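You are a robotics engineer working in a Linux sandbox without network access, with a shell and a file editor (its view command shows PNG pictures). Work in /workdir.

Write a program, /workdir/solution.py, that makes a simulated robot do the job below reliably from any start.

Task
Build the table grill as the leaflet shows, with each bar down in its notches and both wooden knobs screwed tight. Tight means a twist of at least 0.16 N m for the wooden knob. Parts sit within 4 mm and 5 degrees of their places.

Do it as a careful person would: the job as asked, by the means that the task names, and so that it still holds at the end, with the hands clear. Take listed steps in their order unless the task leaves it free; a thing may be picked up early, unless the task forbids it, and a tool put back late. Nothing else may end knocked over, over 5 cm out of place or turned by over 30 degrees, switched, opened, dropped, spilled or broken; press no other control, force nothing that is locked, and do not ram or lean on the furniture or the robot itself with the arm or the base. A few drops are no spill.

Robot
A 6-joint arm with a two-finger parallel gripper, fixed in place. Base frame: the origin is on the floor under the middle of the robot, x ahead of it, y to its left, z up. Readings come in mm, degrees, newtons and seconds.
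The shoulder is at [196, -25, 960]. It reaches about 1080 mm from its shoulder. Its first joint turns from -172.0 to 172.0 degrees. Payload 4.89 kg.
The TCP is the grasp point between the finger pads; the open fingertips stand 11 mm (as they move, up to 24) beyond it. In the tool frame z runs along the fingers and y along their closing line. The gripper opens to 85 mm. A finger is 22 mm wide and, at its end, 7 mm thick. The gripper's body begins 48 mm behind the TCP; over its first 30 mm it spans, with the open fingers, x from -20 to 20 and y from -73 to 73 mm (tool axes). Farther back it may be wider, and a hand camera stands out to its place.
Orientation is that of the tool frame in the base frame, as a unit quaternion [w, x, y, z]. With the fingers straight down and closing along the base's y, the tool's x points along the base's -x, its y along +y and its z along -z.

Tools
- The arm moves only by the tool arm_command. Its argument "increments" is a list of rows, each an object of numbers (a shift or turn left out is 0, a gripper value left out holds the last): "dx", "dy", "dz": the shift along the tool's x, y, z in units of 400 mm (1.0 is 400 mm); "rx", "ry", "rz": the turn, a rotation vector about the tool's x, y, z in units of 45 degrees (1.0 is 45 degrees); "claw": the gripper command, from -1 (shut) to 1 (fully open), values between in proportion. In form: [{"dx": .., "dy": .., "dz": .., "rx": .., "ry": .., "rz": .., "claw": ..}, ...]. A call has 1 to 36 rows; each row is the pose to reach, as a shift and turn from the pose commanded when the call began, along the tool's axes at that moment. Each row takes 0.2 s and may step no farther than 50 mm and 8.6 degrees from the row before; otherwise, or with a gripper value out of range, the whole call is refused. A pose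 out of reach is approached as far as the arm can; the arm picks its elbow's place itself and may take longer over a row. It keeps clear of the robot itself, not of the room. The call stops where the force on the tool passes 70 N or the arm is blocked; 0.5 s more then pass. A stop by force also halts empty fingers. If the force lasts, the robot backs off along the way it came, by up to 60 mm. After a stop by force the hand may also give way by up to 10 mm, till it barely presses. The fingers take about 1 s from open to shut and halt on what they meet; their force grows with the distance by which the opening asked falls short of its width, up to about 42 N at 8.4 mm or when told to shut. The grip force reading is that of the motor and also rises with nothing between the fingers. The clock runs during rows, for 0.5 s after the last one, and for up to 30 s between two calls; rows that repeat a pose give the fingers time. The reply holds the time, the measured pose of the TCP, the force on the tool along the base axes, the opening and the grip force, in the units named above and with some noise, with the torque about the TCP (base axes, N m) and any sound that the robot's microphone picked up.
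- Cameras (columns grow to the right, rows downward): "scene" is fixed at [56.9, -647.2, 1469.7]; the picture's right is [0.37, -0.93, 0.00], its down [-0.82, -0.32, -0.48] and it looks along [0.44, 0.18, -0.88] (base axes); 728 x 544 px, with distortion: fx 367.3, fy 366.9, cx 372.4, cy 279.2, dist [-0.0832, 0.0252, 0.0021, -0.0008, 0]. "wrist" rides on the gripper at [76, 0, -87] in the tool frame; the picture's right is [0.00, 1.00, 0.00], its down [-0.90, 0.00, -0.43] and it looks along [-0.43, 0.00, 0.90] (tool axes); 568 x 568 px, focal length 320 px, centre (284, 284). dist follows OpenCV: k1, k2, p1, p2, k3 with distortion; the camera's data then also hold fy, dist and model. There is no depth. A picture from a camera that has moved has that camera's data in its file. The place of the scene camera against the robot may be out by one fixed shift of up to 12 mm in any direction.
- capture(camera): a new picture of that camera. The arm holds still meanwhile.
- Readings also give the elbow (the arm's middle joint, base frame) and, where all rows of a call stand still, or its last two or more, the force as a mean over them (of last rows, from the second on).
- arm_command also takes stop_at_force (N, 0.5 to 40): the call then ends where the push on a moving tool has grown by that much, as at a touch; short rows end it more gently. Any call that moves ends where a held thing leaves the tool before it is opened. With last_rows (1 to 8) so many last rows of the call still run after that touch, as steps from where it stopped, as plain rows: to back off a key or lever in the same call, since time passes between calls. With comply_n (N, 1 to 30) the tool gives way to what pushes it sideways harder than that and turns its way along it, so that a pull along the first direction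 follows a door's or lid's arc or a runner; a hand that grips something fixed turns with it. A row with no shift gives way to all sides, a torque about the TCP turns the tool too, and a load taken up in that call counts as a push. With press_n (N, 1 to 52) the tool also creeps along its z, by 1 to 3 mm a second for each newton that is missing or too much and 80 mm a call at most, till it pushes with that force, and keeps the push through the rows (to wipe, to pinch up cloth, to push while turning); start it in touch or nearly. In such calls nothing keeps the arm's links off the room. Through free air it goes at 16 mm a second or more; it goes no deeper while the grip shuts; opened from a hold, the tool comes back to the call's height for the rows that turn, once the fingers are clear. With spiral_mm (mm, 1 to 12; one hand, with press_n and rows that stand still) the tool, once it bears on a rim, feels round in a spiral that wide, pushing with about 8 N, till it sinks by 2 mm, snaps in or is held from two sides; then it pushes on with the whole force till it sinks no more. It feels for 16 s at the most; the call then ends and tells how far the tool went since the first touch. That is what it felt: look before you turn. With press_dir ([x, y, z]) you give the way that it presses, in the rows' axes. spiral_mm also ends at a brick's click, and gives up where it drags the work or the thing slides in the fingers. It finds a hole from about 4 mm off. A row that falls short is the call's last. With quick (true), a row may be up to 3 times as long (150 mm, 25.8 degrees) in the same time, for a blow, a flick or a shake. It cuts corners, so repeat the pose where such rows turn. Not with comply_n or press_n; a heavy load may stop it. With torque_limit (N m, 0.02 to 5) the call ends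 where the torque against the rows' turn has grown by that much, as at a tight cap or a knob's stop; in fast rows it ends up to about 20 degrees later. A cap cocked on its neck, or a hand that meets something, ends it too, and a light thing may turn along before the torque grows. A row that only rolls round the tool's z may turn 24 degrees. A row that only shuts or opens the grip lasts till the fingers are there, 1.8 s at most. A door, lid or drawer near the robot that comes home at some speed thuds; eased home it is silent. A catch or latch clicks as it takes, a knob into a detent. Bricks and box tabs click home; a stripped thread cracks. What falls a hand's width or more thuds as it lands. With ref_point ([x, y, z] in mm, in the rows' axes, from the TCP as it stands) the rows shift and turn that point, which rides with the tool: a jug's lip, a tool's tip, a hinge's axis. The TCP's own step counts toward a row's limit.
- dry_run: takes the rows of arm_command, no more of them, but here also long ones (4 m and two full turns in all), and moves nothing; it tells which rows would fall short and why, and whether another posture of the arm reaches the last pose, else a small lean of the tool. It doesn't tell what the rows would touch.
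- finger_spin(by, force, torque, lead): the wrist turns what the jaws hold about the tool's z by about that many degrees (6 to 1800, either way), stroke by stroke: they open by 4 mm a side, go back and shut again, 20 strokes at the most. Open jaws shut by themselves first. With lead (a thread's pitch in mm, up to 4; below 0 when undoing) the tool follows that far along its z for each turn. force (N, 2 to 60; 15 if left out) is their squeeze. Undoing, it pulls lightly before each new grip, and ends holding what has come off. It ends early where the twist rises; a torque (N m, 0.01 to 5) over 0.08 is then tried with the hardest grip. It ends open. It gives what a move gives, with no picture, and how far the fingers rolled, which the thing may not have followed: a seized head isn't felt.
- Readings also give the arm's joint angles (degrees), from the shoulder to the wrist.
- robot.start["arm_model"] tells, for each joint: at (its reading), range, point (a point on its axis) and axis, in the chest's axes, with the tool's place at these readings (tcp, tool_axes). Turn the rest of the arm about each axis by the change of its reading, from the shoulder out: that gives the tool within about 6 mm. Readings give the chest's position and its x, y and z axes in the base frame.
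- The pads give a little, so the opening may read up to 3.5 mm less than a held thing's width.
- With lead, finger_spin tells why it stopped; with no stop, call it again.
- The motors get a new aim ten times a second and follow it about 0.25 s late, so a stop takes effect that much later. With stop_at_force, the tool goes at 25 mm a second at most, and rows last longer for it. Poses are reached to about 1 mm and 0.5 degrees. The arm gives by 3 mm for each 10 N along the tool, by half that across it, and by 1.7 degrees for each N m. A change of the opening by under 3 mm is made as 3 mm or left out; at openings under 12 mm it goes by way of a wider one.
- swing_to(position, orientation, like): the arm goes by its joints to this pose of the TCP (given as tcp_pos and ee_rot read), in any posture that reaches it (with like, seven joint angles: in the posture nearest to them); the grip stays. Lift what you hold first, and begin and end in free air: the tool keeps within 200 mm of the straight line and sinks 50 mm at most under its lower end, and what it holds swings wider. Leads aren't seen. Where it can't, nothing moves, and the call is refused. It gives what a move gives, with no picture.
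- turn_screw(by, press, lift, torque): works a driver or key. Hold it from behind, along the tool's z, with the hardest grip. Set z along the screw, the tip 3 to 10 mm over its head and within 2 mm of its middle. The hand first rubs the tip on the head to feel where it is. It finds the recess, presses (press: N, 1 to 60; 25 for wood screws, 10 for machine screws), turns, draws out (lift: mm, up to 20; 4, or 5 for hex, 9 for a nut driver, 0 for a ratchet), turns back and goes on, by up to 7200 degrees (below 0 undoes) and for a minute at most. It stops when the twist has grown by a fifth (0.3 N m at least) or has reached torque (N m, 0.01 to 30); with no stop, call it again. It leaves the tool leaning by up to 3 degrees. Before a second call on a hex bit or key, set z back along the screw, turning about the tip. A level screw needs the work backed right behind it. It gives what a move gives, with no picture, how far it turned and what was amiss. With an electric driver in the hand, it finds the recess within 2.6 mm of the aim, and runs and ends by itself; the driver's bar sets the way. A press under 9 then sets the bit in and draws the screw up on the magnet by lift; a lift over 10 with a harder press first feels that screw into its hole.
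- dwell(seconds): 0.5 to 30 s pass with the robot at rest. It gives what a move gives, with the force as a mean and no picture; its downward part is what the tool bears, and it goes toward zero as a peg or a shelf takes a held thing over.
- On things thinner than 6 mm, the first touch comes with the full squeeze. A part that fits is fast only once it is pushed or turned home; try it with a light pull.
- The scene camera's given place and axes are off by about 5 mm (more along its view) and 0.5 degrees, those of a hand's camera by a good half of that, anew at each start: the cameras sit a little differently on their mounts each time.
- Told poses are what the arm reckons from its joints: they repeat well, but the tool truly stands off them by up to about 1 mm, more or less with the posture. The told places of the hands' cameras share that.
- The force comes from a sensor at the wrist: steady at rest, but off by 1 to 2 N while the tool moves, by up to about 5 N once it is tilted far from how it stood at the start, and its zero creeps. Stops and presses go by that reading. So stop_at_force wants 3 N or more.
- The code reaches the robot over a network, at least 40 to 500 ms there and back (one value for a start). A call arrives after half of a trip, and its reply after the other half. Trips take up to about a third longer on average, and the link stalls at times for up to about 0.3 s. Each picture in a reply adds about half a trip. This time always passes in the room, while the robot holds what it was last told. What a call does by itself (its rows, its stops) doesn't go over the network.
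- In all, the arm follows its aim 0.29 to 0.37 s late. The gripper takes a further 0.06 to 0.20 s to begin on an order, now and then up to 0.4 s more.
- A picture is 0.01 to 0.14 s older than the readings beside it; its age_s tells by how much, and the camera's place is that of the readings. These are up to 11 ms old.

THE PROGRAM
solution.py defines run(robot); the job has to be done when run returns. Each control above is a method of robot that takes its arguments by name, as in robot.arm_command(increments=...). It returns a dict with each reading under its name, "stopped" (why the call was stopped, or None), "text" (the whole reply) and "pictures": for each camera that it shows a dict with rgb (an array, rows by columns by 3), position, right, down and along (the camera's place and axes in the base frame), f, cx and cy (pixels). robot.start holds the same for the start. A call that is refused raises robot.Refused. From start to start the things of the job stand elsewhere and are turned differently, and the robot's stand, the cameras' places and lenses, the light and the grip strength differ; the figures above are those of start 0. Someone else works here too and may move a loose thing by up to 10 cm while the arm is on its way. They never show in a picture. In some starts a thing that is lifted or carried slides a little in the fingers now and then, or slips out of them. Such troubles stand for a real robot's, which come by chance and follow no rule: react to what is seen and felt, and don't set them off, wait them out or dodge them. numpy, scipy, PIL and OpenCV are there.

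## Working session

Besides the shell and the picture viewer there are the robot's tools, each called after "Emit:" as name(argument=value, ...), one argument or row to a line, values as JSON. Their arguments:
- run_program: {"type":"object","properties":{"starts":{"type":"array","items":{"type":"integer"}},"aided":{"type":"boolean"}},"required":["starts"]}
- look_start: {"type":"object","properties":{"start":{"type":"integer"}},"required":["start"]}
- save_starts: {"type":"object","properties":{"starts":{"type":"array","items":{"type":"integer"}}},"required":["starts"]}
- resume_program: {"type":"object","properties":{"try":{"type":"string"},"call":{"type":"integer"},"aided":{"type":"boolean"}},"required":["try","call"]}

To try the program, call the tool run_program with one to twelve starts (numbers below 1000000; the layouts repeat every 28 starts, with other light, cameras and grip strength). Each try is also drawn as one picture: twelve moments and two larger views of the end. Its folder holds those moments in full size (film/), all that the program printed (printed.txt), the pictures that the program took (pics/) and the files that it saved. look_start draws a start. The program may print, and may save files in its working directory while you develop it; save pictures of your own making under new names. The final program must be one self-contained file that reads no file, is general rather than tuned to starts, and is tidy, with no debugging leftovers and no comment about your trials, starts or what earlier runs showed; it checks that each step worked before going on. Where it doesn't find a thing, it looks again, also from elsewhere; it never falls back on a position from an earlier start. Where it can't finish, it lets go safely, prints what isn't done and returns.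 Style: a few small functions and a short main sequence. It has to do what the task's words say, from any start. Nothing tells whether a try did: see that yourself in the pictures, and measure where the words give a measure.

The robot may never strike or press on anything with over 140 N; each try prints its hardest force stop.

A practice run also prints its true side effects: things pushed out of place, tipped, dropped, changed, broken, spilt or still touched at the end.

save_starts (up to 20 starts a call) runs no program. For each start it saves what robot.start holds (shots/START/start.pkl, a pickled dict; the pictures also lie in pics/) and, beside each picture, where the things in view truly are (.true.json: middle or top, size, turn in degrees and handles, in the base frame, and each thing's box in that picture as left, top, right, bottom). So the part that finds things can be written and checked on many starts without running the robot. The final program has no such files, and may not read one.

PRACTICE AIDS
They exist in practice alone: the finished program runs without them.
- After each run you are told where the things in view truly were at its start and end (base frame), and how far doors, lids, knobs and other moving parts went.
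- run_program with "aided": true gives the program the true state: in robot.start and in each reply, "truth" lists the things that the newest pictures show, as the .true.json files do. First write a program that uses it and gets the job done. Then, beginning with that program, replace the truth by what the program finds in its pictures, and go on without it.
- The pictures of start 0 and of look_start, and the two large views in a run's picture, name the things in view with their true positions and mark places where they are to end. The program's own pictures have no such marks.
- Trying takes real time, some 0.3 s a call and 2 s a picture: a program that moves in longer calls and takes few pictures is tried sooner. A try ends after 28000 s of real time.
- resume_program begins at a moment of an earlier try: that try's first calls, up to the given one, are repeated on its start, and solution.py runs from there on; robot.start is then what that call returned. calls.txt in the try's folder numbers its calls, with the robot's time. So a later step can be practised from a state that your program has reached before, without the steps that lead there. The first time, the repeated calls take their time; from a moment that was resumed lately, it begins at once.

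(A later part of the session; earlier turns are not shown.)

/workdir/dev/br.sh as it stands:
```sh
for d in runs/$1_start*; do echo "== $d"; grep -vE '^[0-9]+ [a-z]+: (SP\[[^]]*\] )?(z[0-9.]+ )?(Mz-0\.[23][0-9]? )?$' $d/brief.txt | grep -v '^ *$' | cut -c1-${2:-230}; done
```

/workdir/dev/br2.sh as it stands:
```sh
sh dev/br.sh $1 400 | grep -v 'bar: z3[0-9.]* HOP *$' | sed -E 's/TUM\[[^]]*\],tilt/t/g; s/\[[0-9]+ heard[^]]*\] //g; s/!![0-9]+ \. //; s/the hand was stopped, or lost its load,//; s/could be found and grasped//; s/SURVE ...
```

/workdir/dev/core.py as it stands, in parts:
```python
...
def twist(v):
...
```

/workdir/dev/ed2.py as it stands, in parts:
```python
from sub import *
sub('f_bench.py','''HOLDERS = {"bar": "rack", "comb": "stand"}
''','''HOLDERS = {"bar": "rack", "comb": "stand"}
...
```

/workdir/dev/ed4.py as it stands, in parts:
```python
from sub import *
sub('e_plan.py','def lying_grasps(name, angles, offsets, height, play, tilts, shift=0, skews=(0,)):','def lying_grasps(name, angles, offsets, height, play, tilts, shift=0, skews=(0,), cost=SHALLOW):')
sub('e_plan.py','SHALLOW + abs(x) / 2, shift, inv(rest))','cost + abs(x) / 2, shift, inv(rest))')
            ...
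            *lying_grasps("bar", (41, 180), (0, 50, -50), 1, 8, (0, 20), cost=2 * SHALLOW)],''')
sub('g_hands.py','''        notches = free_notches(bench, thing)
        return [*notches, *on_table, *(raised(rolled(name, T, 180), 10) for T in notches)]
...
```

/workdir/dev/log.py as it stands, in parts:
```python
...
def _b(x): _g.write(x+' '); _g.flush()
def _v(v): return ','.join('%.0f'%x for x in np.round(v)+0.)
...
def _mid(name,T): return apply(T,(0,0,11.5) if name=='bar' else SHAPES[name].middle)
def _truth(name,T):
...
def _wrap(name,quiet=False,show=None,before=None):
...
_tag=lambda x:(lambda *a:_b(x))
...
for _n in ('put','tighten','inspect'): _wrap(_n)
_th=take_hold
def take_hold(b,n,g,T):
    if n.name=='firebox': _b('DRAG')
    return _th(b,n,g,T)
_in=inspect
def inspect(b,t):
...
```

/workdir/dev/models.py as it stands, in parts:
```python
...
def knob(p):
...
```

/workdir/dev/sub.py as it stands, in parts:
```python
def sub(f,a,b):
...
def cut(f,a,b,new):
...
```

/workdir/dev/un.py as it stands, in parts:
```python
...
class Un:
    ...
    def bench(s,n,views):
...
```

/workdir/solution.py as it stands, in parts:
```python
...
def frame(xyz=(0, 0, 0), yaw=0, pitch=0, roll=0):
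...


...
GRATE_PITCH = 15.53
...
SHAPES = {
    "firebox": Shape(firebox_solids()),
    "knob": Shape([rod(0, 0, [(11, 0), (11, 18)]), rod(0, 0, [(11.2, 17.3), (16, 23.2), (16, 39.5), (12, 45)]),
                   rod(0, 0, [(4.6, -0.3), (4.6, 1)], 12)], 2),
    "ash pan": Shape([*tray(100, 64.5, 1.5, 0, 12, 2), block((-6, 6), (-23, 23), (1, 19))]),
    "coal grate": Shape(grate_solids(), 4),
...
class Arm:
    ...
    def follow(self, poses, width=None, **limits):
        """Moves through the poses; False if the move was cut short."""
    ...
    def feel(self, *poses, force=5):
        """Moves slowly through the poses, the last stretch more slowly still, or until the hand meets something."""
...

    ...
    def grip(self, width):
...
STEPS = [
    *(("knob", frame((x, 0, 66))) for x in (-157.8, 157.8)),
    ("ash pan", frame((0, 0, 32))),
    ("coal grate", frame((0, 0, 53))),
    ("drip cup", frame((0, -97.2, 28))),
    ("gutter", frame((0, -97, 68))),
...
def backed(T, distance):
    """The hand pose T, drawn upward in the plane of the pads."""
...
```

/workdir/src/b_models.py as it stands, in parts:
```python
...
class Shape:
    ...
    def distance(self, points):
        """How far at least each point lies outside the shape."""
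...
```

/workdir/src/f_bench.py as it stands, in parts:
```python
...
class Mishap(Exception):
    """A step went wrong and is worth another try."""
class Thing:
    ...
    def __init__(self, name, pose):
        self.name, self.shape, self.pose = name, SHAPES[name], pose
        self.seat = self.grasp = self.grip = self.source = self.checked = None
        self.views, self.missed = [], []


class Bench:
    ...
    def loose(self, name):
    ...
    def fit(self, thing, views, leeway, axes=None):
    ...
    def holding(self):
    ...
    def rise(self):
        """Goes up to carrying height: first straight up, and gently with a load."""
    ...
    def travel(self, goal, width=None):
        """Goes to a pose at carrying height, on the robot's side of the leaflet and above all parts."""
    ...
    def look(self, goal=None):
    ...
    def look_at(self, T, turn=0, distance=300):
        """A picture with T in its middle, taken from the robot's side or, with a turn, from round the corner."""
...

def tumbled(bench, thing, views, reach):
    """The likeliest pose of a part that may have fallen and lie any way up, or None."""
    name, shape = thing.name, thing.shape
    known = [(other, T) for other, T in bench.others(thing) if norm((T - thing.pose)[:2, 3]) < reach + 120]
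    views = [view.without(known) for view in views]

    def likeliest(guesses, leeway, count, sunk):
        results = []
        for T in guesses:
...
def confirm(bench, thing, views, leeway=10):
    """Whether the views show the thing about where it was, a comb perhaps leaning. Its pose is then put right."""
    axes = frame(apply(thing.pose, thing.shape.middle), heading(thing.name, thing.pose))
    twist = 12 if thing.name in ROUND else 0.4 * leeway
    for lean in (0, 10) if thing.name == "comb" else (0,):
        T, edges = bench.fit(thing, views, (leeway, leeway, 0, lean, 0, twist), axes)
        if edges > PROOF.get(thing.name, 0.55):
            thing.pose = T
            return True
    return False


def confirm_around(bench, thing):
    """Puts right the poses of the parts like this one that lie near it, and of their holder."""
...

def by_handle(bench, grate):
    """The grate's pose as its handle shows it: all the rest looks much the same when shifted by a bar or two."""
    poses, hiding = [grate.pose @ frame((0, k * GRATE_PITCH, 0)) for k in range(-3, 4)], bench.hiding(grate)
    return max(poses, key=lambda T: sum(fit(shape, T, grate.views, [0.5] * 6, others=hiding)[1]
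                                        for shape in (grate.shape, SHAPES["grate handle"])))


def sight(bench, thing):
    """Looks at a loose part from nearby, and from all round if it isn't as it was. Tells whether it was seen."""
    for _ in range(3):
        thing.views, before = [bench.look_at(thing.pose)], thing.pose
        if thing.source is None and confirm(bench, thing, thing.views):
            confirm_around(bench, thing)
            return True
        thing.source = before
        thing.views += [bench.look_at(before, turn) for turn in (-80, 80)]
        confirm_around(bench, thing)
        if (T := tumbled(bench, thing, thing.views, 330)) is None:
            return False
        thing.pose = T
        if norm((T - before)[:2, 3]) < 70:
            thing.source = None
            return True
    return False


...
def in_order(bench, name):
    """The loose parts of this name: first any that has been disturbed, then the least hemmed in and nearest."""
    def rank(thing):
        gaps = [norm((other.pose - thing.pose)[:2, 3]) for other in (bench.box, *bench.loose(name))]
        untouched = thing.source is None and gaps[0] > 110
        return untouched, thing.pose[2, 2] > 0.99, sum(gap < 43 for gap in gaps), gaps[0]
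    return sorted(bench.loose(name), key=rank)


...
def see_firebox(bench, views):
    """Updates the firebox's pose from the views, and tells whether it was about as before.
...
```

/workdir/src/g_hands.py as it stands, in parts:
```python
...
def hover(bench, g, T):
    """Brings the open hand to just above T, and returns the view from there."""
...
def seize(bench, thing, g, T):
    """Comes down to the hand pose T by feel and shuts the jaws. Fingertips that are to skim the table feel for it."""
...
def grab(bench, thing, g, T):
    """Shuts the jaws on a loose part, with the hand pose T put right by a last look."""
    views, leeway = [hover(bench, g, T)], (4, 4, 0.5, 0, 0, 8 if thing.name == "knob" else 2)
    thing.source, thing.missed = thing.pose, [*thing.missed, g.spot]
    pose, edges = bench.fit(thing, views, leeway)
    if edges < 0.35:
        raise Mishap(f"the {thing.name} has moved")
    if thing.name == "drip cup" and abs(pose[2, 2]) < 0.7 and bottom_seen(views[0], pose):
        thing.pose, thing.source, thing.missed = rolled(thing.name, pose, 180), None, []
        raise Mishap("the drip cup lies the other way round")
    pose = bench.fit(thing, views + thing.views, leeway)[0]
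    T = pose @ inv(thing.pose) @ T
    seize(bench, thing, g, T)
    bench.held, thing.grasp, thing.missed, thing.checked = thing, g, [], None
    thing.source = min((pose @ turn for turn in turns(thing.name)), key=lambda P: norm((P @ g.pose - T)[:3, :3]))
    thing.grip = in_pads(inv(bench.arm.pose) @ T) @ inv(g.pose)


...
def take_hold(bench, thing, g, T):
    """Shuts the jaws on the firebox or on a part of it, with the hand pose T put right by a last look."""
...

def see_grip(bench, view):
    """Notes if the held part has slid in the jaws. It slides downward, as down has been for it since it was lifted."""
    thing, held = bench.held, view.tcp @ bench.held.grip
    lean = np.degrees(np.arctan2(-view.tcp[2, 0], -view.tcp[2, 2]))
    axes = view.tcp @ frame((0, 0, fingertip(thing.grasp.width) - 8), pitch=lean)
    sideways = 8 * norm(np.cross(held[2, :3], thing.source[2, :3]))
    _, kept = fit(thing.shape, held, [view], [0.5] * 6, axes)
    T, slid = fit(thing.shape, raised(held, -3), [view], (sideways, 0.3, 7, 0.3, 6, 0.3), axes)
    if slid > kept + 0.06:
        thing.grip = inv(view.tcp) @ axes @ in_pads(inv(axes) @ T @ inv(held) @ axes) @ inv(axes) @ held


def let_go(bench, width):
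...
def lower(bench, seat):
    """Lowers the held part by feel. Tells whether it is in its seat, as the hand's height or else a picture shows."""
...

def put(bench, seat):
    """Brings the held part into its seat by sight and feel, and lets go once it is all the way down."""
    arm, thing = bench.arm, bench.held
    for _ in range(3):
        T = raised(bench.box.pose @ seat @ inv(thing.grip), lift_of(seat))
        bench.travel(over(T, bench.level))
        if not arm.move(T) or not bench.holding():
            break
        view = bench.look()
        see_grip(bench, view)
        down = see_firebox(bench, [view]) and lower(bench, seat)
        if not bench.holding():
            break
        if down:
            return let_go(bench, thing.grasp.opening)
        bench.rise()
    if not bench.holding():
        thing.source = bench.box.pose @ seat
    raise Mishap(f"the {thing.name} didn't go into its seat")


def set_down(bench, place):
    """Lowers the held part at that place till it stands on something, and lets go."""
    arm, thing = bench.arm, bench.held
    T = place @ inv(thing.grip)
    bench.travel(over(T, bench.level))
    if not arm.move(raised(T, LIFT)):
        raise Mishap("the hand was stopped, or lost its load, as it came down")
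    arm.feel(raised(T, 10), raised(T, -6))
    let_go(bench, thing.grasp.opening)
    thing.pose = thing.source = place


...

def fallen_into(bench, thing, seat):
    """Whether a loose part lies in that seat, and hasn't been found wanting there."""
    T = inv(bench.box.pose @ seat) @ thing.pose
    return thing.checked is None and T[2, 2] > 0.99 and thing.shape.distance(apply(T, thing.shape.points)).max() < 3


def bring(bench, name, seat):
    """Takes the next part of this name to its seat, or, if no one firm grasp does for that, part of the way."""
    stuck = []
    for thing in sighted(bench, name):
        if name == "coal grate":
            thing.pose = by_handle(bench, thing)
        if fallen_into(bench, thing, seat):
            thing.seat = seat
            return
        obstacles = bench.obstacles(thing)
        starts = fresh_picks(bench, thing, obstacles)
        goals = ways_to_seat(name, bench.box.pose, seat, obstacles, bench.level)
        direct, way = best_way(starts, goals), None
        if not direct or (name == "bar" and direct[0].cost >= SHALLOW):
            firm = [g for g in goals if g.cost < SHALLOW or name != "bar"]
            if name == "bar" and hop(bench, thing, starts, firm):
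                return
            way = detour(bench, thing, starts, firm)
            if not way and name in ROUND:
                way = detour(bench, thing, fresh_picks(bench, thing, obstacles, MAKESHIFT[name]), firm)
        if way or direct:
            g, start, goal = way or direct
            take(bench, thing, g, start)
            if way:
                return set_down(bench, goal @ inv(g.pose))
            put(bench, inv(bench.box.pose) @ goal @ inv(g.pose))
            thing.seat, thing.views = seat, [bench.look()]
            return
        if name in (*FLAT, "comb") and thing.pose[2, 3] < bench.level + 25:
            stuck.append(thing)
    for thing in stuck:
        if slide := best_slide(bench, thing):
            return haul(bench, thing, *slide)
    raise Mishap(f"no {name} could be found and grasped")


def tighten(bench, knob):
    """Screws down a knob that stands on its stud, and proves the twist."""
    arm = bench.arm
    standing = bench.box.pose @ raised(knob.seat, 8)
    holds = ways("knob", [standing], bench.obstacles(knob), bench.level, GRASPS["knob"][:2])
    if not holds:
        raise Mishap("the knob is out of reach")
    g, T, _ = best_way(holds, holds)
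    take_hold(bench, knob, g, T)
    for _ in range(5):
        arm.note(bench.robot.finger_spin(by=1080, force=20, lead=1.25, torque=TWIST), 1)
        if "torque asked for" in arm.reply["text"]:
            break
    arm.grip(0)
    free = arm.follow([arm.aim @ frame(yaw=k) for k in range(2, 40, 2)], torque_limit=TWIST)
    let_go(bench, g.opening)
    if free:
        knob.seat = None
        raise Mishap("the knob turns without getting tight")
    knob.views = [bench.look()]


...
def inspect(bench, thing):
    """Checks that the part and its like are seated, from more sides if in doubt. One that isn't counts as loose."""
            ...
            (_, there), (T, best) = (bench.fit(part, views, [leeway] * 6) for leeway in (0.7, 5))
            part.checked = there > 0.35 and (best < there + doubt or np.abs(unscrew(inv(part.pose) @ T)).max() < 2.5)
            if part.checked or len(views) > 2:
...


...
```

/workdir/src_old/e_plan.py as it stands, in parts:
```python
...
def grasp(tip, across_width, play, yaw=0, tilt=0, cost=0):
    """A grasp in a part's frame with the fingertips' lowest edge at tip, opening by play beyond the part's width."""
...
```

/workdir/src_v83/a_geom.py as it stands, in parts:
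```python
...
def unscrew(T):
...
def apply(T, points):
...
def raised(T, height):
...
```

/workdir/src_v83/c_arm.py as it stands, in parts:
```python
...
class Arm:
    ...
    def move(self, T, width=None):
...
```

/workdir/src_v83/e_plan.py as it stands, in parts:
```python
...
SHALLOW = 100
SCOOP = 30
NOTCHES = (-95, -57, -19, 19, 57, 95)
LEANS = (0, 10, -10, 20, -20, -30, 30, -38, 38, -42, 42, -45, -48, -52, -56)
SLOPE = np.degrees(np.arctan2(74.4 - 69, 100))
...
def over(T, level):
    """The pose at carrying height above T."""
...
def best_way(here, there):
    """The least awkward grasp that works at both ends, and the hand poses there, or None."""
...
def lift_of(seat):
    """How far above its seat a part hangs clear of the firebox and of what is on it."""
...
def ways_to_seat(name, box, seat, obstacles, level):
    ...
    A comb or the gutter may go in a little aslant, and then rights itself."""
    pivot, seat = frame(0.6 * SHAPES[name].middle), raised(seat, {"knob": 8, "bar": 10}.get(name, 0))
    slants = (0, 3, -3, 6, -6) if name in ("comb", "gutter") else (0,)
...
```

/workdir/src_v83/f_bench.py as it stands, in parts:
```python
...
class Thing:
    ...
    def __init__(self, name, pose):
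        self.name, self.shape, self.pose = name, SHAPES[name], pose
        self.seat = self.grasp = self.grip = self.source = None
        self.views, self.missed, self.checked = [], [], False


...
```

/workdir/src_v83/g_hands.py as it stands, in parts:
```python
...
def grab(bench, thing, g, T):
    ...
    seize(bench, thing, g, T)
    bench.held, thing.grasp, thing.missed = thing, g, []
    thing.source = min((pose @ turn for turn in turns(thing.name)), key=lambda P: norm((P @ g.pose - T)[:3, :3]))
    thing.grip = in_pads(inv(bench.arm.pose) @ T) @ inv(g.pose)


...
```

```bash
cd /workdir/dev && export OMP_NUM_THREADS=1 OPENBLAS_NUM_THREADS=1 && python - <<'E'
from sub import *
sub('f_bench.py','''        self.seat = self.grasp = self.grip = self.source = self.checked = None
        self.views, self.missed = [], []
''','''        self.seat = self.grasp = self.grip = self.source = None
        self.views, self.missed, self.checked = [], [], False
''')
sub('g_hands.py','''    bench.held, thing.grasp, thing.missed, thing.checked = thing, g, [], None
''','''    bench.held, thing.grasp, thing.missed = thing, g, []
''')
cut('g_hands.py','def fallen_into','def bring','''def fell_elsewhere(bench, thing, seat):
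    """Whether a part that has slipped out over its seat shows anywhere but in it."""
    thing.pose = thing.source = bench.box.pose @ seat
    bench.rise()
    see_firebox(bench, [bench.look_at(bench.box.pose)])
    if not sight(bench, thing):
        return False
    T = inv(bench.box.pose @ seat) @ thing.pose
    return T[2, 2] < 0.99 or thing.shape.distance(apply(T, thing.shape.points)).max() > 3


''')
sub('g_hands.py','''        if name == "coal grate":
            thing.pose = by_handle(bench, thing)
        if fallen_into(bench, thing, seat):
            thing.seat = seat
            return
''','')
sub('g_hands.py','''            put(bench, inv(bench.box.pose) @ goal @ inv(g.pose))
            thing.seat, thing.views = seat, [bench.look()]
            return
''','''            kept, view = put(bench, inv(bench.box.pose) @ goal @ inv(g.pose)), bench.look()
            if not kept and fell_elsewhere(bench, thing, seat):
                raise Mishap(f"the {name} slipped out of the jaws")
            thing.seat, thing.views = seat, [view]
            return
''')
cut('g_hands.py','def put(','def set_down','''def put(bench, seat):
    """Brings the held part into its seat by sight and feel, and lets go once it is all the way down.
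    False if it slips out before."""
    arm, thing = bench.arm, bench.held
    for _ in range(3):
        T, down = raised(bench.box.pose @ seat @ inv(thing.grip), lift_of(seat)), False
        bench.travel(over(T, bench.level))
        if not arm.move(T) and bench.holding():
            break
        if bench.holding():
            see_grip(bench, view := bench.look())
            down = see_firebox(bench, [view]) and lower(bench, seat)
        if not (kept := bench.holding()) or down:
            let_go(bench, thing.grasp.opening)
            return kept
        bench.rise()
    raise Mishap(f"the {thing.name} didn't go into its seat")


''')
sub('g_hands.py','''np.abs(unscrew(inv(part.pose) @ T)).max() < 2.5)''','''abs(unscrew(inv(part.pose) @ T)[:5]).max() < 2.5)''')
sub('g_hands.py','''    g, T, _ = best_way(holds, holds)
    take_hold(bench, knob, g, T)
''','''    g, T, _ = best_way(holds, holds)
    T = over_firebox(bench, g, T)
    seat, knob.seat = knob.seat, None
    seize(bench, knob, g, T)
''')
E
grep -n "take_hold" ../src/*.py
```

```text
../src/g_hands.py:86:def take_hold(bench, thing, g, T):
../src/g_hands.py:419:    take_hold(bench, box, g, T)
```

```bash
cd /workdir/dev && export OMP_NUM_THREADS=1 OPENBLAS_NUM_THREADS=1 && python - <<'E'
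from sub import *
cut('g_hands.py','def take_hold','def see_grip','''def hover_at_firebox(bench, g, T):
    """Brings the open hand over the firebox or a part of it, and returns the hand pose T put right by a last look."""
    before = bench.box.pose
    if not see_firebox(bench, [hover(bench, g, T)]):
        raise Mishap("the firebox has moved")
    return bench.box.pose @ inv(before) @ T


''')
sub('g_hands.py','    take_hold(bench, box, g, T)\n','    seize(bench, box, g, hover_at_firebox(bench, g, T))\n')
sub('g_hands.py','''    T = over_firebox(bench, g, T)
    seat, knob.seat = knob.seat, None
''','''    T = hover_at_firebox(bench, g, T)
    seat, knob.seat = knob.seat, None
''')
sub('g_hands.py','''        knob.seat = None
        raise Mishap("the knob turns without getting tight")
    knob.views = [bench.look()]
''','''        raise Mishap("the knob turns without getting tight")
    knob.seat, knob.views = seat, [bench.look()]
''')
sub('g_hands.py','''    """Screws down a knob that stands on its stud, and proves the twist."""''','''    """Screws down a knob that stands on its stud, and proves the twist. If that fails, it counts as loose."""''')
cut('f_bench.py','def by_handle','def sight(','')
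sub('f_bench.py','def tumbled(','''def by_handle(bench, thing, T, views):
    """The pose T, put right for the grate by its handle: all the rest of it looks much the same a bar farther on."""
    if thing.name != "coal grate":
        return T
    poses, hiding = [T @ frame((0, k * GRATE_PITCH, 0)) for k in range(-3, 4)], bench.hiding(thing)
    return max(poses, key=lambda P: sum(fit(shape, P, views, [0.5] * 6, others=hiding)[1]
                                        for shape in (thing.shape, SHAPES["grate handle"])))


def tumbled(''')
sub('f_bench.py','''            thing.pose = T
            return True
    return False


def confirm_around''','''            thing.pose = by_handle(bench, thing, T, views)
            return True
    return False


def confirm_around''')
sub('f_bench.py','''        thing.pose = T
        if norm((T - before)[:2, 3]) < 70:
            thing.source = None
''','''        thing.pose = T
        if norm((T - before)[:2, 3]) < 70:
            thing.pose, thing.source = by_handle(bench, thing, T, thing.views), None
''')
sub('/workdir/dev/log.py','''_th=take_hold
def take_hold(b,n,g,T):
    if n.name=='firebox': _b('DRAG')
    return _th(b,n,g,T)
''','''_wrap('draw_firebox',before=_tag('DRAG'))
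''')
E
cd .. && cat src/*.py > solution.py && python dev/lint.py; cat > dev/inj7.py <<'E'

# ---- dev: each part drops once just above its seat, some of them askew
def _inject(steps, amp):
    global lower, fell_elsewhere
    STEPS[:] = [STEPS[i] for i in steps]
    old, old_f = lower, fell_elsewhere
    def lower(b, seat):
        t, arm = b.held, b.arm
        if hasattr(t, 'dropped'): return old(b, seat)
        t.dropped = 1; T = b.box.pose @ seat @ inv(t.grip); rng = np.random.default_rng(int(abs(T[0, 3]) * 1000))
        d = rng.uniform(-amp, amp, 2) * (rng.random() < .6) * (t.name != 'knob'); T = frame((*d, 0)) @ T
        arm.feel(raised(T, lift_of(seat) - 4), raised(T, 3 if t.name in ('bar', 'knob') else 14), force=4)
        arm.follow([arm.aim], t.grasp.opening); arm.move(backed(arm.aim, 45)); arm.grip(0); arm.move(raised(arm.aim, -3)); _b(f'DROP{_v(d)}')
        b.box.source = b.box.pose
        return False
    def let_go_(b, w):
        if b.held and not b.holding():
            b.held = None; b.arm.follow([b.arm.aim], w)
        else: old_l(b, w)
    old_l = let_go; globals()['let_go'] = let_go_
    def fell_elsewhere(b, t, seat):
        r = old_f(b, t, seat); e = _truth(t.name, b.box.pose @ seat)
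        _b(f'ELSE{r:d}' + (f"(true {_v(np.array(e['centre']) - _mid(t.name, b.box.pose @ seat))} t{e['tilt']})" if e else ''))
        return r
import builtins as _bi
def print(*a, **k): k and _bi.print(*a, **k)
E
cat src/*.py dev/log.py dev/inj7.py > solution.py; echo "_inject([1,2,3,4,5,6,7,8],5)" >> solution.py; cd /tmp && python3 -c "import sys; sys.path.insert(0,'/workdir'); import solution"
```

```text
(no output)
```

Emit:
run_program(
  starts=[1065,1066,1062,1059],
  aided=true,
)

```text
start 1065: the program ran to its end; ended at 960 s after 307 calls; force stops 0; side effects: none; picture: runs/086_start1065/film.png
truly, at the start (base frame, mm): grill firebox middle [877.0, 42.0, 793.0], turned 84.0 degrees; ash pan middle [736.0, 490.0, 759.0], turned 63.0 degrees; coal grate middle [1000.0, 471.0, 760.0], turned -143.0 degrees; notched comb middle [652.0, 114.0, 781.0], turned -88.0 degrees; notched comb middle [690.0, 115.0, 781.0], turned -88.0 degrees; grill bar middle [880.0, -195.0, 791.0], turned -93.0 degrees; grill bar middle [878.0, -233.0, 791.0], turned -93.0 degrees; grill bar middle [876.0, -271.0, 791.0], turned -93.0 degrees; grill bar middle [874.0, -309.0, 791.0], turned -93.0 degrees; grill bar middle [872.0, -347.0, 791.0], turned -93.0 degrees; grill bar middle [870.0, -385.0, 791.0], turned -93.0 degrees; drip cup middle [741.0, -229.0, 765.0], turned -104.0 degrees; fat gutter middle [659.0, -217.0, 759.0], turned 88.0 degrees; wooden knob middle [796.0, -458.0, 766.0], turned -7.0 degrees; wooden knob middle [713.0, -394.0, 766.0], turned -172.0 degrees
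truly, at the end (base frame, mm): grill firebox middle [877.0, 42.0, 793.0], turned 84.0 degrees; ash pan middle [736.0, 490.0, 759.0], turned 63.0 degrees; coal grate middle [1000.0, 471.0, 760.0], turned -143.0 degrees; notched comb middle [652.0, 114.0, 781.0], turned -88.0 degrees; notched comb middle [690.0, 115.0, 781.0], turned -88.0 degrees; grill bar middle [880.0, -195.0, 791.0], turned -93.0 degrees; grill bar middle [878.0, -233.0, 791.0], turned -93.0 degrees; grill bar middle [876.0, -271.0, 791.0], turned -93.0 degrees; grill bar middle [874.0, -309.0, 791.0], turned -93.0 degrees; grill bar middle [872.0, -347.0, 791.0], turned -93.0 degrees; grill bar middle [870.0, -385.0, 791.0], turned -93.0 degrees; drip cup middle [741.0, -229.0, 765.0], turned -104.0 degrees; fat gutter middle [659.0, -217.0, 759.0], turned 88.0 degrees; wooden knob middle [868.0, 201.0, 890.0], turned -64.0 degrees; wooden knob middle [868.0, 202.0, 845.0], turned -116.0 degrees; comb stand middle [671.0, 114.0, 758.0], turned -88.0 degrees

start 1066: the program ran to its end; ended at 1572 s after 492 calls; force stops 0; side effects: none; picture: runs/086_start1066/film.png
truly, at the start (base frame, mm): grill firebox middle [880.0, 50.0, 793.0], turned -90.0 degrees; ash pan middle [772.0, 366.0, 759.0], turned 90.0 degrees; coal grate middle [995.0, 420.0, 760.0], turned -14.0 degrees; notched comb middle [685.0, 45.0, 781.0], turned -94.0 degrees; notched comb middle [723.0, 43.0, 781.0], turned -94.0 degrees; grill bar middle [931.0, -174.0, 791.0], turned -94.0 degrees; grill bar middle [928.0, -212.0, 791.0], turned -94.0 degrees; grill bar middle [926.0, -250.0, 791.0], turned -94.0 degrees; grill bar middle [924.0, -288.0, 791.0], turned -94.0 degrees; grill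 bar middle [921.0, -326.0, 791.0], turned -94.0 degrees; grill bar middle [919.0, -363.0, 791.0], turned -94.0 degrees; drip cup middle [762.0, -178.0, 765.0], turned 147.0 degrees; fat gutter middle [669.0, -231.0, 759.0], turned -87.0 degrees; wooden knob middle [780.0, -328.0, 766.0], turned 27.0 degrees; wooden knob middle [804.0, -458.0, 766.0], turned -60.0 degrees; comb stand middle [704.0, 44.0, 758.0], turned -94.0 degrees
truly, at the end (base frame, mm): grill firebox middle [896.0, 46.0, 793.0], turned -81.0 degrees; ash pan middle [920.0, 49.0, 791.0], turned 99.0 degrees; coal grate middle [920.0, 50.0, 813.0], turned 99.0 degrees; notched comb middle [970.0, 57.0, 839.0], turned -81.0 degrees; notched comb middle [870.0, 41.0, 834.0], turned -81.0 degrees; grill bar middle [904.0, 143.0, 853.0], turned -81.0 degrees; grill bar middle [928.0, -212.0, 791.0], turned -94.0 degrees; grill bar middle [926.0, -250.0, 791.0], turned -94.0 degrees; grill bar middle [924.0, -288.0, 791.0], turned -94.0 degrees; grill bar middle [921.0, -326.0, 791.0], turned -94.0 degrees; grill bar middle [919.0, -363.0, 791.0], turned -94.0 degrees; drip cup middle [824.0, 34.0, 793.0], turned 175.0 degrees; fat gutter middle [824.0, 34.0, 827.0], turned -81.0 degrees; wooden knob middle [905.0, -107.0, 772.0], turned -97.0 degrees; wooden knob middle [944.0, -107.0, 839.0], turned -120.0 degrees; comb stand middle [704.0, 44.0, 758.0], turned -94.0 degrees

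start 1062: the program ran to its end; ended at 2009 s after 648 calls; force stops 0; side effects: none; picture: runs/086_start1062/film.png
truly, at the start (base frame, mm): grill firebox middle [912.0, 175.0, 793.0], turned 91.0 degrees; ash pan middle [676.0, 412.0, 759.0], turned 76.0 degrees; coal grate middle [913.0, 549.0, 760.0], turned 145.0 degrees; notched comb middle [653.0, 115.0, 781.0], turned -74.0 degrees; notched comb middle [689.0, 125.0, 781.0], turned -74.0 degrees; grill bar middle [839.0, -100.0, 791.0], turned -79.0 degrees; grill bar middle [847.0, -138.0, 791.0], turned -79.0 degrees; grill bar middle [854.0, -175.0, 791.0], turned -79.0 degrees; grill bar middle [861.0, -212.0, 791.0], turned -79.0 degrees; grill bar middle [868.0, -250.0, 791.0], turned -79.0 degrees; grill bar middle [875.0, -287.0, 791.0], turned -79.0 degrees; drip cup middle [696.0, -140.0, 765.0], turned 106.0 degrees; fat gutter middle [615.0, -208.0, 759.0], turned -90.0 degrees; wooden knob middle [769.0, 18.0, 766.0], turned -81.0 degrees; wooden knob middle [691.0, -261.0, 766.0], turned 21.0 degrees
truly, at the end (base frame, mm): grill firebox middle [833.0, 147.0, 793.0], turned 85.0 degrees; ash pan middle [809.0, 149.0, 791.0], turned 86.0 degrees; coal grate middle [809.0, 148.0, 813.0], turned 86.0 degrees; notched comb middle [755.0, 173.0, 842.0], turned 82.0 degrees; notched comb middle [858.0, 145.0, 834.0], turned 86.0 degrees; grill bar middle [839.0, -100.0, 791.0], turned -79.0 degrees; grill bar middle [847.0, -138.0, 791.0], turned -79.0 degrees; grill bar middle [854.0, -175.0, 791.0], turned -79.0 degrees; grill bar middle [861.0, -212.0, 791.0], turned -79.0 degrees; grill bar middle [868.0, -250.0, 791.0], turned -79.0 degrees; grill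 bar middle [875.0, -287.0, 791.0], turned -79.0 degrees; drip cup middle [906.0, 141.0, 793.0], turned 125.0 degrees; fat gutter middle [905.0, 141.0, 827.0], turned 85.0 degrees; wooden knob middle [946.0, 320.0, 765.0], turned 87.0 degrees; wooden knob middle [821.0, 306.0, 839.0], turned 76.0 degrees

start 1059: the program ran to its end; ended at 1253 s after 378 calls; force stops 0; side effects: none; picture: runs/086_start1059/film.png
truly, at the start (base frame, mm): grill firebox middle [891.0, 160.0, 793.0], turned -86.0 degrees; ash pan middle [710.0, 498.0, 759.0], turned -88.0 degrees; coal grate middle [926.0, 523.0, 760.0], turned -21.0 degrees; notched comb middle [646.0, 178.0, 781.0], turned -84.0 degrees; notched comb middle [684.0, 183.0, 781.0], turned -84.0 degrees; grill bar middle [878.0, -105.0, 791.0], turned -89.0 degrees; grill bar middle [878.0, -143.0, 791.0], turned -89.0 degrees; grill bar middle [878.0, -181.0, 791.0], turned -89.0 degrees; grill bar middle [879.0, -219.0, 791.0], turned -89.0 degrees; grill bar middle [879.0, -257.0, 791.0], turned -89.0 degrees; grill bar middle [879.0, -295.0, 791.0], turned -89.0 degrees; drip cup middle [687.0, -290.0, 765.0], turned 167.0 degrees; fat gutter middle [749.0, -294.0, 759.0], turned -89.0 degrees; wooden knob middle [662.0, -130.0, 766.0], turned 119.0 degrees; wooden knob middle [716.0, -53.0, 766.0], turned -176.0 degrees
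truly, at the end (base frame, mm): grill firebox middle [883.0, 158.0, 793.0], turned -82.0 degrees; ash pan middle [907.0, 161.0, 791.0], turned 98.0 degrees; coal grate middle [908.0, 161.0, 813.0], turned -82.0 degrees; notched comb middle [957.0, 168.0, 839.0], turned -82.0 degrees; notched comb middle [858.0, 154.0, 834.0], turned -82.0 degrees; grill bar middle [895.0, 255.0, 853.0], turned -82.0 degrees; grill bar middle [878.0, -143.0, 791.0], turned -90.0 degrees; grill bar middle [878.0, -181.0, 791.0], turned -90.0 degrees; grill bar middle [879.0, -219.0, 791.0], turned -90.0 degrees; grill bar middle [879.0, -257.0, 791.0], turned -90.0 degrees; grill bar middle [879.0, -295.0, 791.0], turned -90.0 degrees; drip cup middle [812.0, 147.0, 793.0], turned -152.0 degrees; fat gutter middle [812.0, 148.0, 827.0], turned 98.0 degrees; wooden knob middle [930.0, 5.0, 884.0], turned 166.0 degrees; wooden knob middle [929.0, 4.0, 839.0], turned 108.0 degrees; comb stand middle [665.0, 181.0, 758.0], turned -84.0 degrees
```

```bash
cd /workdir; sh dev/br2.sh 086 | cut -c1-2600
```

```text
/086_start1059| |28 knob: DRAG DROP0,0 t0/1 ELSE1(true -1,0,7 t0) !!68 the knob slipped out of the jaws |68 knob: DROP0,0 TUM unseen ELSE0(true -1,0,7 t0) Mz-0.3 |113 pan: !!119 the ash pan has moved |119 pan: t0/1 t0/1 T(1,0,6;-0) SLID57/89(0,0,1,0,0,0) DROP0,-2 t6/6 ELSE1(true -1,-2,10 t6) !!159 the ash pan slipped out of the jaws |178 grate: DROP0,0 t0/1 ELSE0(true 0,1,-2 t0) |209 cup: DROP0,0 t0/1 ELSE0(true 0,1,-2 t0) |241 gutter: DROP0,0 t0/1 ELSE0(true 0,2,-1 t0) |273 comb: DROP0,0 t0/1 ELSE0(true 0,1,-1 t0) |304 comb: DROP0,0 TUM unseen ELSE0(true 0,1,-2 t0) |346 bar: DROP0,-4 t3/3 ELSE0(true 1,1,-1 t3) |END 378 t1253 cpu288|
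/086_start1062| |28 knob: DRAG DETOUR SETDOWN z15.8 |53 knob: t90/90 DROP0,0 t0/1 ELSE1(true 0,-2,7 t0) !!85 the knob slipped out of the jaws |85 knob: DROP0,0 TUM unseen ELSE0(true 0,-2,7 t0) !!119 the jaws missed the knob |119 knob: TUM unseen TUM unseen SEEK TUM TUM SEEK TUM t0/2 t0/2 SP[-0.3,-0.7,-0.5] SP[-0.5,-0.6,-0.1] SP[-0.3,-0.4,-0.3] !!239 the knob didn't go into its seat |239 knob: SETDOWN z118.4 TUM unseen t0/2 SLID25/39(0,0,-7,0,6,0) SP[3.8,7.1,-8.8] z73.5 !!301 the firebox has moved |301 knob: !!308 the jaws missed the knob |308 knob: TUM TUM DETOUR SETDOWN z17.7 |334 knob: t90/89 DETOUR SETDOWN z18.0 |354 knob: t90/89 z74.7 Mz-0.3 |394 pan: DROP0,0 t0/1 ELSE0(true 1,-1,-1 t0) |426 grate: DROP-1,-3 t8/8 ELSE1(true 0,-4,16 t8) !!454 the coal grate slipped out of the jaws |473 cup: DROP0,0 t0/1 ELSE0(true 1,-1,-1 t0) |505 gutter: H79/83(0,0,0,0,0,0) DROP0,0 t0/1 ELSE0(true 0,-1,-1 t0) |537 comb: DROP0,0 TUM unseen ELSE0(true 0,-1,-1 t0) |568 comb: DROP-4,1 t90/90 ELSE1(true 13,-2,-2 t90) !!596 the comb slipped out of the jaws |596 comb: DETOUR COST119 [605 in row 4: the held thing left the too 774,190,880] !!605  as it rose |605 comb: TUM unseen SEEK TUM TUM !!648 no comb  ABORT |END 648 t2008 cpu629|
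/086_start1065| |28 knob: DROP0,0 t0/1 ELSE1(true 0,0,8 t0) !!56 the knob slipped out of the jaws |56 knob: [71 out of reach, approached as far as the arm can: row 1 (row 1] DROP0,0 TUM unseen ELSE0(true 1,0,8 t0) !!90 the jaws missed the knob |90 knob: TUM unseen t0/1 SP[-0.5,0.3,0.0] SP[-0.3,0.1,0.0] SP[-0.3,0.1,0.0] !!132 the knob didn't go into its seat |132 knob: SETDOWN z119.0 t0/1 SP[0.2,0.0,-0.1] SP[-0.1,-0.2,0.0] SP[0.0,-0.3,0.0] !!174 the knob didn't go into its seat |174 knob: SETDOWN z118.6 t0/1 SP[-0.2,0.4,0.0] SP[-0.2,-0.4,0.0] SP[0.0,-0.3,0.0] !!216 the knob didn't go into its seat |216 knob: SETDOWN z119.3 t0/1 SP[-0.1,0.4,-0.2] SP[-0.2,-0.2,-0.2] SP[-0.2,-0.2,0.0] !!258 the knob didn't go into its seat |258 knob: SETDOWN z118.8 t0/1 SP[-0.2,0.3,-0.4] SP[-0.4,0.3,-0.1] SP[-0.4,0.3,-0.1] !!300 the knob didn't go into its seat SETDOWN z118.2 |END 307 t960 cpu195|
/086_start1066| |28 knob: DROP0,0 t0/1 ELSE1(true -1,1,7 t0) !!56 the knob slipped out of the jaws |56 knob: DROP0,0 t0/1 ELSE1(true -1,1,7 t0) !!84 the knob slipped out of the jaws |84 knob: [108 out of reach, approached as far as the arm can: row 1 (row 1] !!108 the knob didn't go into its seat |108 knob: SETDOWN z68.0 t0/1 DETOUR DETOUR t90/89 t90/90 DETOUR SETDOWN z16.1 |144 knob: t90/89 z74.5 Mz-0.3 |183 pan: T(1,1,4;-0) SLID80/88(0,0,-1,0,0,0) DROP3,-4 t6/7 ELSE1(true 3,-4,10 t6) !!212 the ash pan slipped out of the jaws |231 grate: T(-1,0,8;1) SLID64/76(0,0,4,0,3,0) DROP0,0 t0/1 ELSE0(true -1,2,-2 t0) |263 cup: !!269 the drip cup has moved |269 cup: t0/1 t0/1 DROP0,0 t0/1 ELSE0(true 0,1,-1 t0) |311 gutter: DROP0,0 t0/1 ELSE0(true -1,1,-1 t0) |342 comb: DROP-1,-2 t0/1 ELSE0(true -1,1,-1 t0) |373 comb: DROP-3,-4 t3/3 ELSE1(true -3,1,5 t3) !!401 the comb slipped out of the jaws |401 comb: [410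 in row 6: the held thing left the too 961,55,946] !!410  as it rose |410 comb: t0/1 z64.4 |444 bar: DROP-4,5 t1/2 ELSE1(true -4,0,3 t1) !!472 the bar slipped out of the jaws |END 492 t1572 cpu477|
```

```bash
cd /workdir/dev && export OMP_NUM_THREADS=1 OPENBLAS_NUM_THREADS=1 && python - <<'E'
from sub import *
sub('g_hands.py','''    thing.pose = thing.source = bench.box.pose @ seat
    bench.rise()
    see_firebox''','''    seat = raised(seat, THREAD * (thing.name == "knob"))
    thing.pose = thing.source = bench.box.pose @ seat
    bench.rise()
    see_firebox''')
sub('g_hands.py','raised(knob.seat, 8)','raised(knob.seat, THREAD)')
sub('e_plan.py','{"knob": 8, "bar": 10}','{"knob": THREAD, "bar": 10}')
sub('e_plan.py','SCOOP = 30\n','SCOOP = 30\nTHREAD = 8\n')
sub('f_bench.py','gaps[0] > 110','gaps[0] > 170')
sub('f_bench.py','first any that has been disturbed, then the least hemmed in and nearest.','first any that is disturbed or on the firebox, then the least hemmed in.')
E
cd .. && cat src/*.py > solution.py && python dev/lint.py; cat src/*.py dev/log.py dev/inj7.py > solution.py; echo "_inject([0,1],5)" >> solution.py; cd /tmp && python3 -c "import sys; sys.path.insert(0,'/workdir'); import solution"
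```

```text
(no output)
```

Emit:
run_program(
  starts=[1065,1062],
  aided=true,
)

```text
start 1065: the program ran to its end; ended at 629 s after 119 calls; force stops 0; side effects: none; picture: runs/087_start1065/film.png
truly, at the start (base frame, mm): grill firebox middle [877.0, 42.0, 793.0], turned 84.0 degrees; ash pan middle [736.0, 490.0, 759.0], turned 63.0 degrees; coal grate middle [1000.0, 471.0, 760.0], turned -143.0 degrees; notched comb middle [652.0, 114.0, 781.0], turned -88.0 degrees; notched comb middle [690.0, 115.0, 781.0], turned -88.0 degrees; grill bar middle [880.0, -195.0, 791.0], turned -93.0 degrees; grill bar middle [878.0, -233.0, 791.0], turned -93.0 degrees; grill bar middle [876.0, -271.0, 791.0], turned -93.0 degrees; grill bar middle [874.0, -309.0, 791.0], turned -93.0 degrees; grill bar middle [872.0, -347.0, 791.0], turned -93.0 degrees; grill bar middle [870.0, -385.0, 791.0], turned -93.0 degrees; drip cup middle [741.0, -229.0, 765.0], turned -104.0 degrees; fat gutter middle [659.0, -217.0, 759.0], turned 88.0 degrees; wooden knob middle [796.0, -458.0, 766.0], turned -7.0 degrees; wooden knob middle [713.0, -394.0, 766.0], turned -172.0 degrees
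truly, at the end (base frame, mm): grill firebox middle [877.0, 42.0, 793.0], turned 84.0 degrees; ash pan middle [736.0, 490.0, 759.0], turned 63.0 degrees; coal grate middle [1000.0, 471.0, 760.0], turned -143.0 degrees; notched comb middle [652.0, 114.0, 781.0], turned -88.0 degrees; notched comb middle [690.0, 115.0, 781.0], turned -88.0 degrees; grill bar middle [880.0, -195.0, 791.0], turned -93.0 degrees; grill bar middle [878.0, -233.0, 791.0], turned -93.0 degrees; grill bar middle [876.0, -271.0, 791.0], turned -93.0 degrees; grill bar middle [874.0, -309.0, 791.0], turned -93.0 degrees; grill bar middle [872.0, -347.0, 791.0], turned -93.0 degrees; grill bar middle [870.0, -385.0, 791.0], turned -93.0 degrees; drip cup middle [741.0, -229.0, 765.0], turned -104.0 degrees; fat gutter middle [659.0, -217.0, 759.0], turned 88.0 degrees; wooden knob middle [868.0, 202.0, 839.0], turned -71.0 degrees; wooden knob middle [837.0, -113.0, 839.0], turned -134.0 degrees; comb stand middle [671.0, 114.0, 758.0], turned -88.0 degrees

start 1062: the program ran to its end; ended at 725 s after 150 calls; force stops 0; side effects: none; picture: runs/087_start1062/film.png
truly, at the start (base frame, mm): grill firebox middle [912.0, 175.0, 793.0], turned 91.0 degrees; ash pan middle [676.0, 412.0, 759.0], turned 76.0 degrees; coal grate middle [913.0, 549.0, 760.0], turned 145.0 degrees; notched comb middle [653.0, 115.0, 781.0], turned -74.0 degrees; notched comb middle [689.0, 125.0, 781.0], turned -74.0 degrees; grill bar middle [839.0, -100.0, 791.0], turned -79.0 degrees; grill bar middle [847.0, -138.0, 791.0], turned -79.0 degrees; grill bar middle [854.0, -175.0, 791.0], turned -79.0 degrees; grill bar middle [861.0, -212.0, 791.0], turned -79.0 degrees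; grill bar middle [868.0, -250.0, 791.0], turned -79.0 degrees; grill bar middle [875.0, -287.0, 791.0], turned -79.0 degrees; drip cup middle [696.0, -140.0, 765.0], turned 106.0 degrees; fat gutter middle [615.0, -208.0, 759.0], turned -90.0 degrees; wooden knob middle [769.0, 18.0, 766.0], turned -81.0 degrees; wooden knob middle [691.0, -261.0, 766.0], turned 21.0 degrees
truly, at the end (base frame, mm): grill firebox middle [890.0, 177.0, 793.0], turned 80.0 degrees; ash pan middle [676.0, 412.0, 759.0], turned 76.0 degrees; coal grate middle [913.0, 549.0, 760.0], turned 145.0 degrees; notched comb middle [653.0, 115.0, 781.0], turned -74.0 degrees; notched comb middle [689.0, 125.0, 781.0], turned -74.0 degrees; grill bar middle [839.0, -100.0, 791.0], turned -79.0 degrees; grill bar middle [847.0, -138.0, 791.0], turned -79.0 degrees; grill bar middle [854.0, -175.0, 791.0], turned -79.0 degrees; grill bar middle [861.0, -212.0, 791.0], turned -79.0 degrees; grill bar middle [868.0, -250.0, 791.0], turned -79.0 degrees; grill bar middle [875.0, -287.0, 791.0], turned -79.0 degrees; drip cup middle [696.0, -140.0, 765.0], turned 106.0 degrees; fat gutter middle [615.0, -208.0, 759.0], turned -90.0 degrees; wooden knob middle [839.0, 25.0, 839.0], turned -79.0 degrees; wooden knob middle [892.0, 336.0, 839.0], turned -78.0 degrees; comb stand middle [671.0, 120.0, 758.0], turned -74.0 degrees
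```

```bash
cd /workdir; sh dev/br2.sh 087 | cut -c1-2600
```

```text
/087_start1062| |28 knob: DRAG DETOUR SETDOWN z15.3 |53 knob: t90/90 DROP0,0 t0/1 ELSE0(true 1,-2,7 t0) Mz-0.25 |104 knob: DROP0,0 t0/1 ELSE0(true 1,-1,7 t0) Mz-0.27 |END 150 t725 cpu120|
/087_start1065| |28 knob: DROP0,0 t0/1 ELSE0(true 1,0,7 t0) Mz-0.3 |73 knob: H67/72(2,0,0,0,4,0) DROP0,0 t0/1 ELSE0(true 1,1,7 t0) Mz-0.29 |END 119 t629 cpu81|
```

```bash
cd /workdir && cat src/*.py > solution.py && python dev/lint.py && cp -r src src_v88 && cp solution.py solution_v88.py && python -c "import solution"
```

```text
(no output)
```

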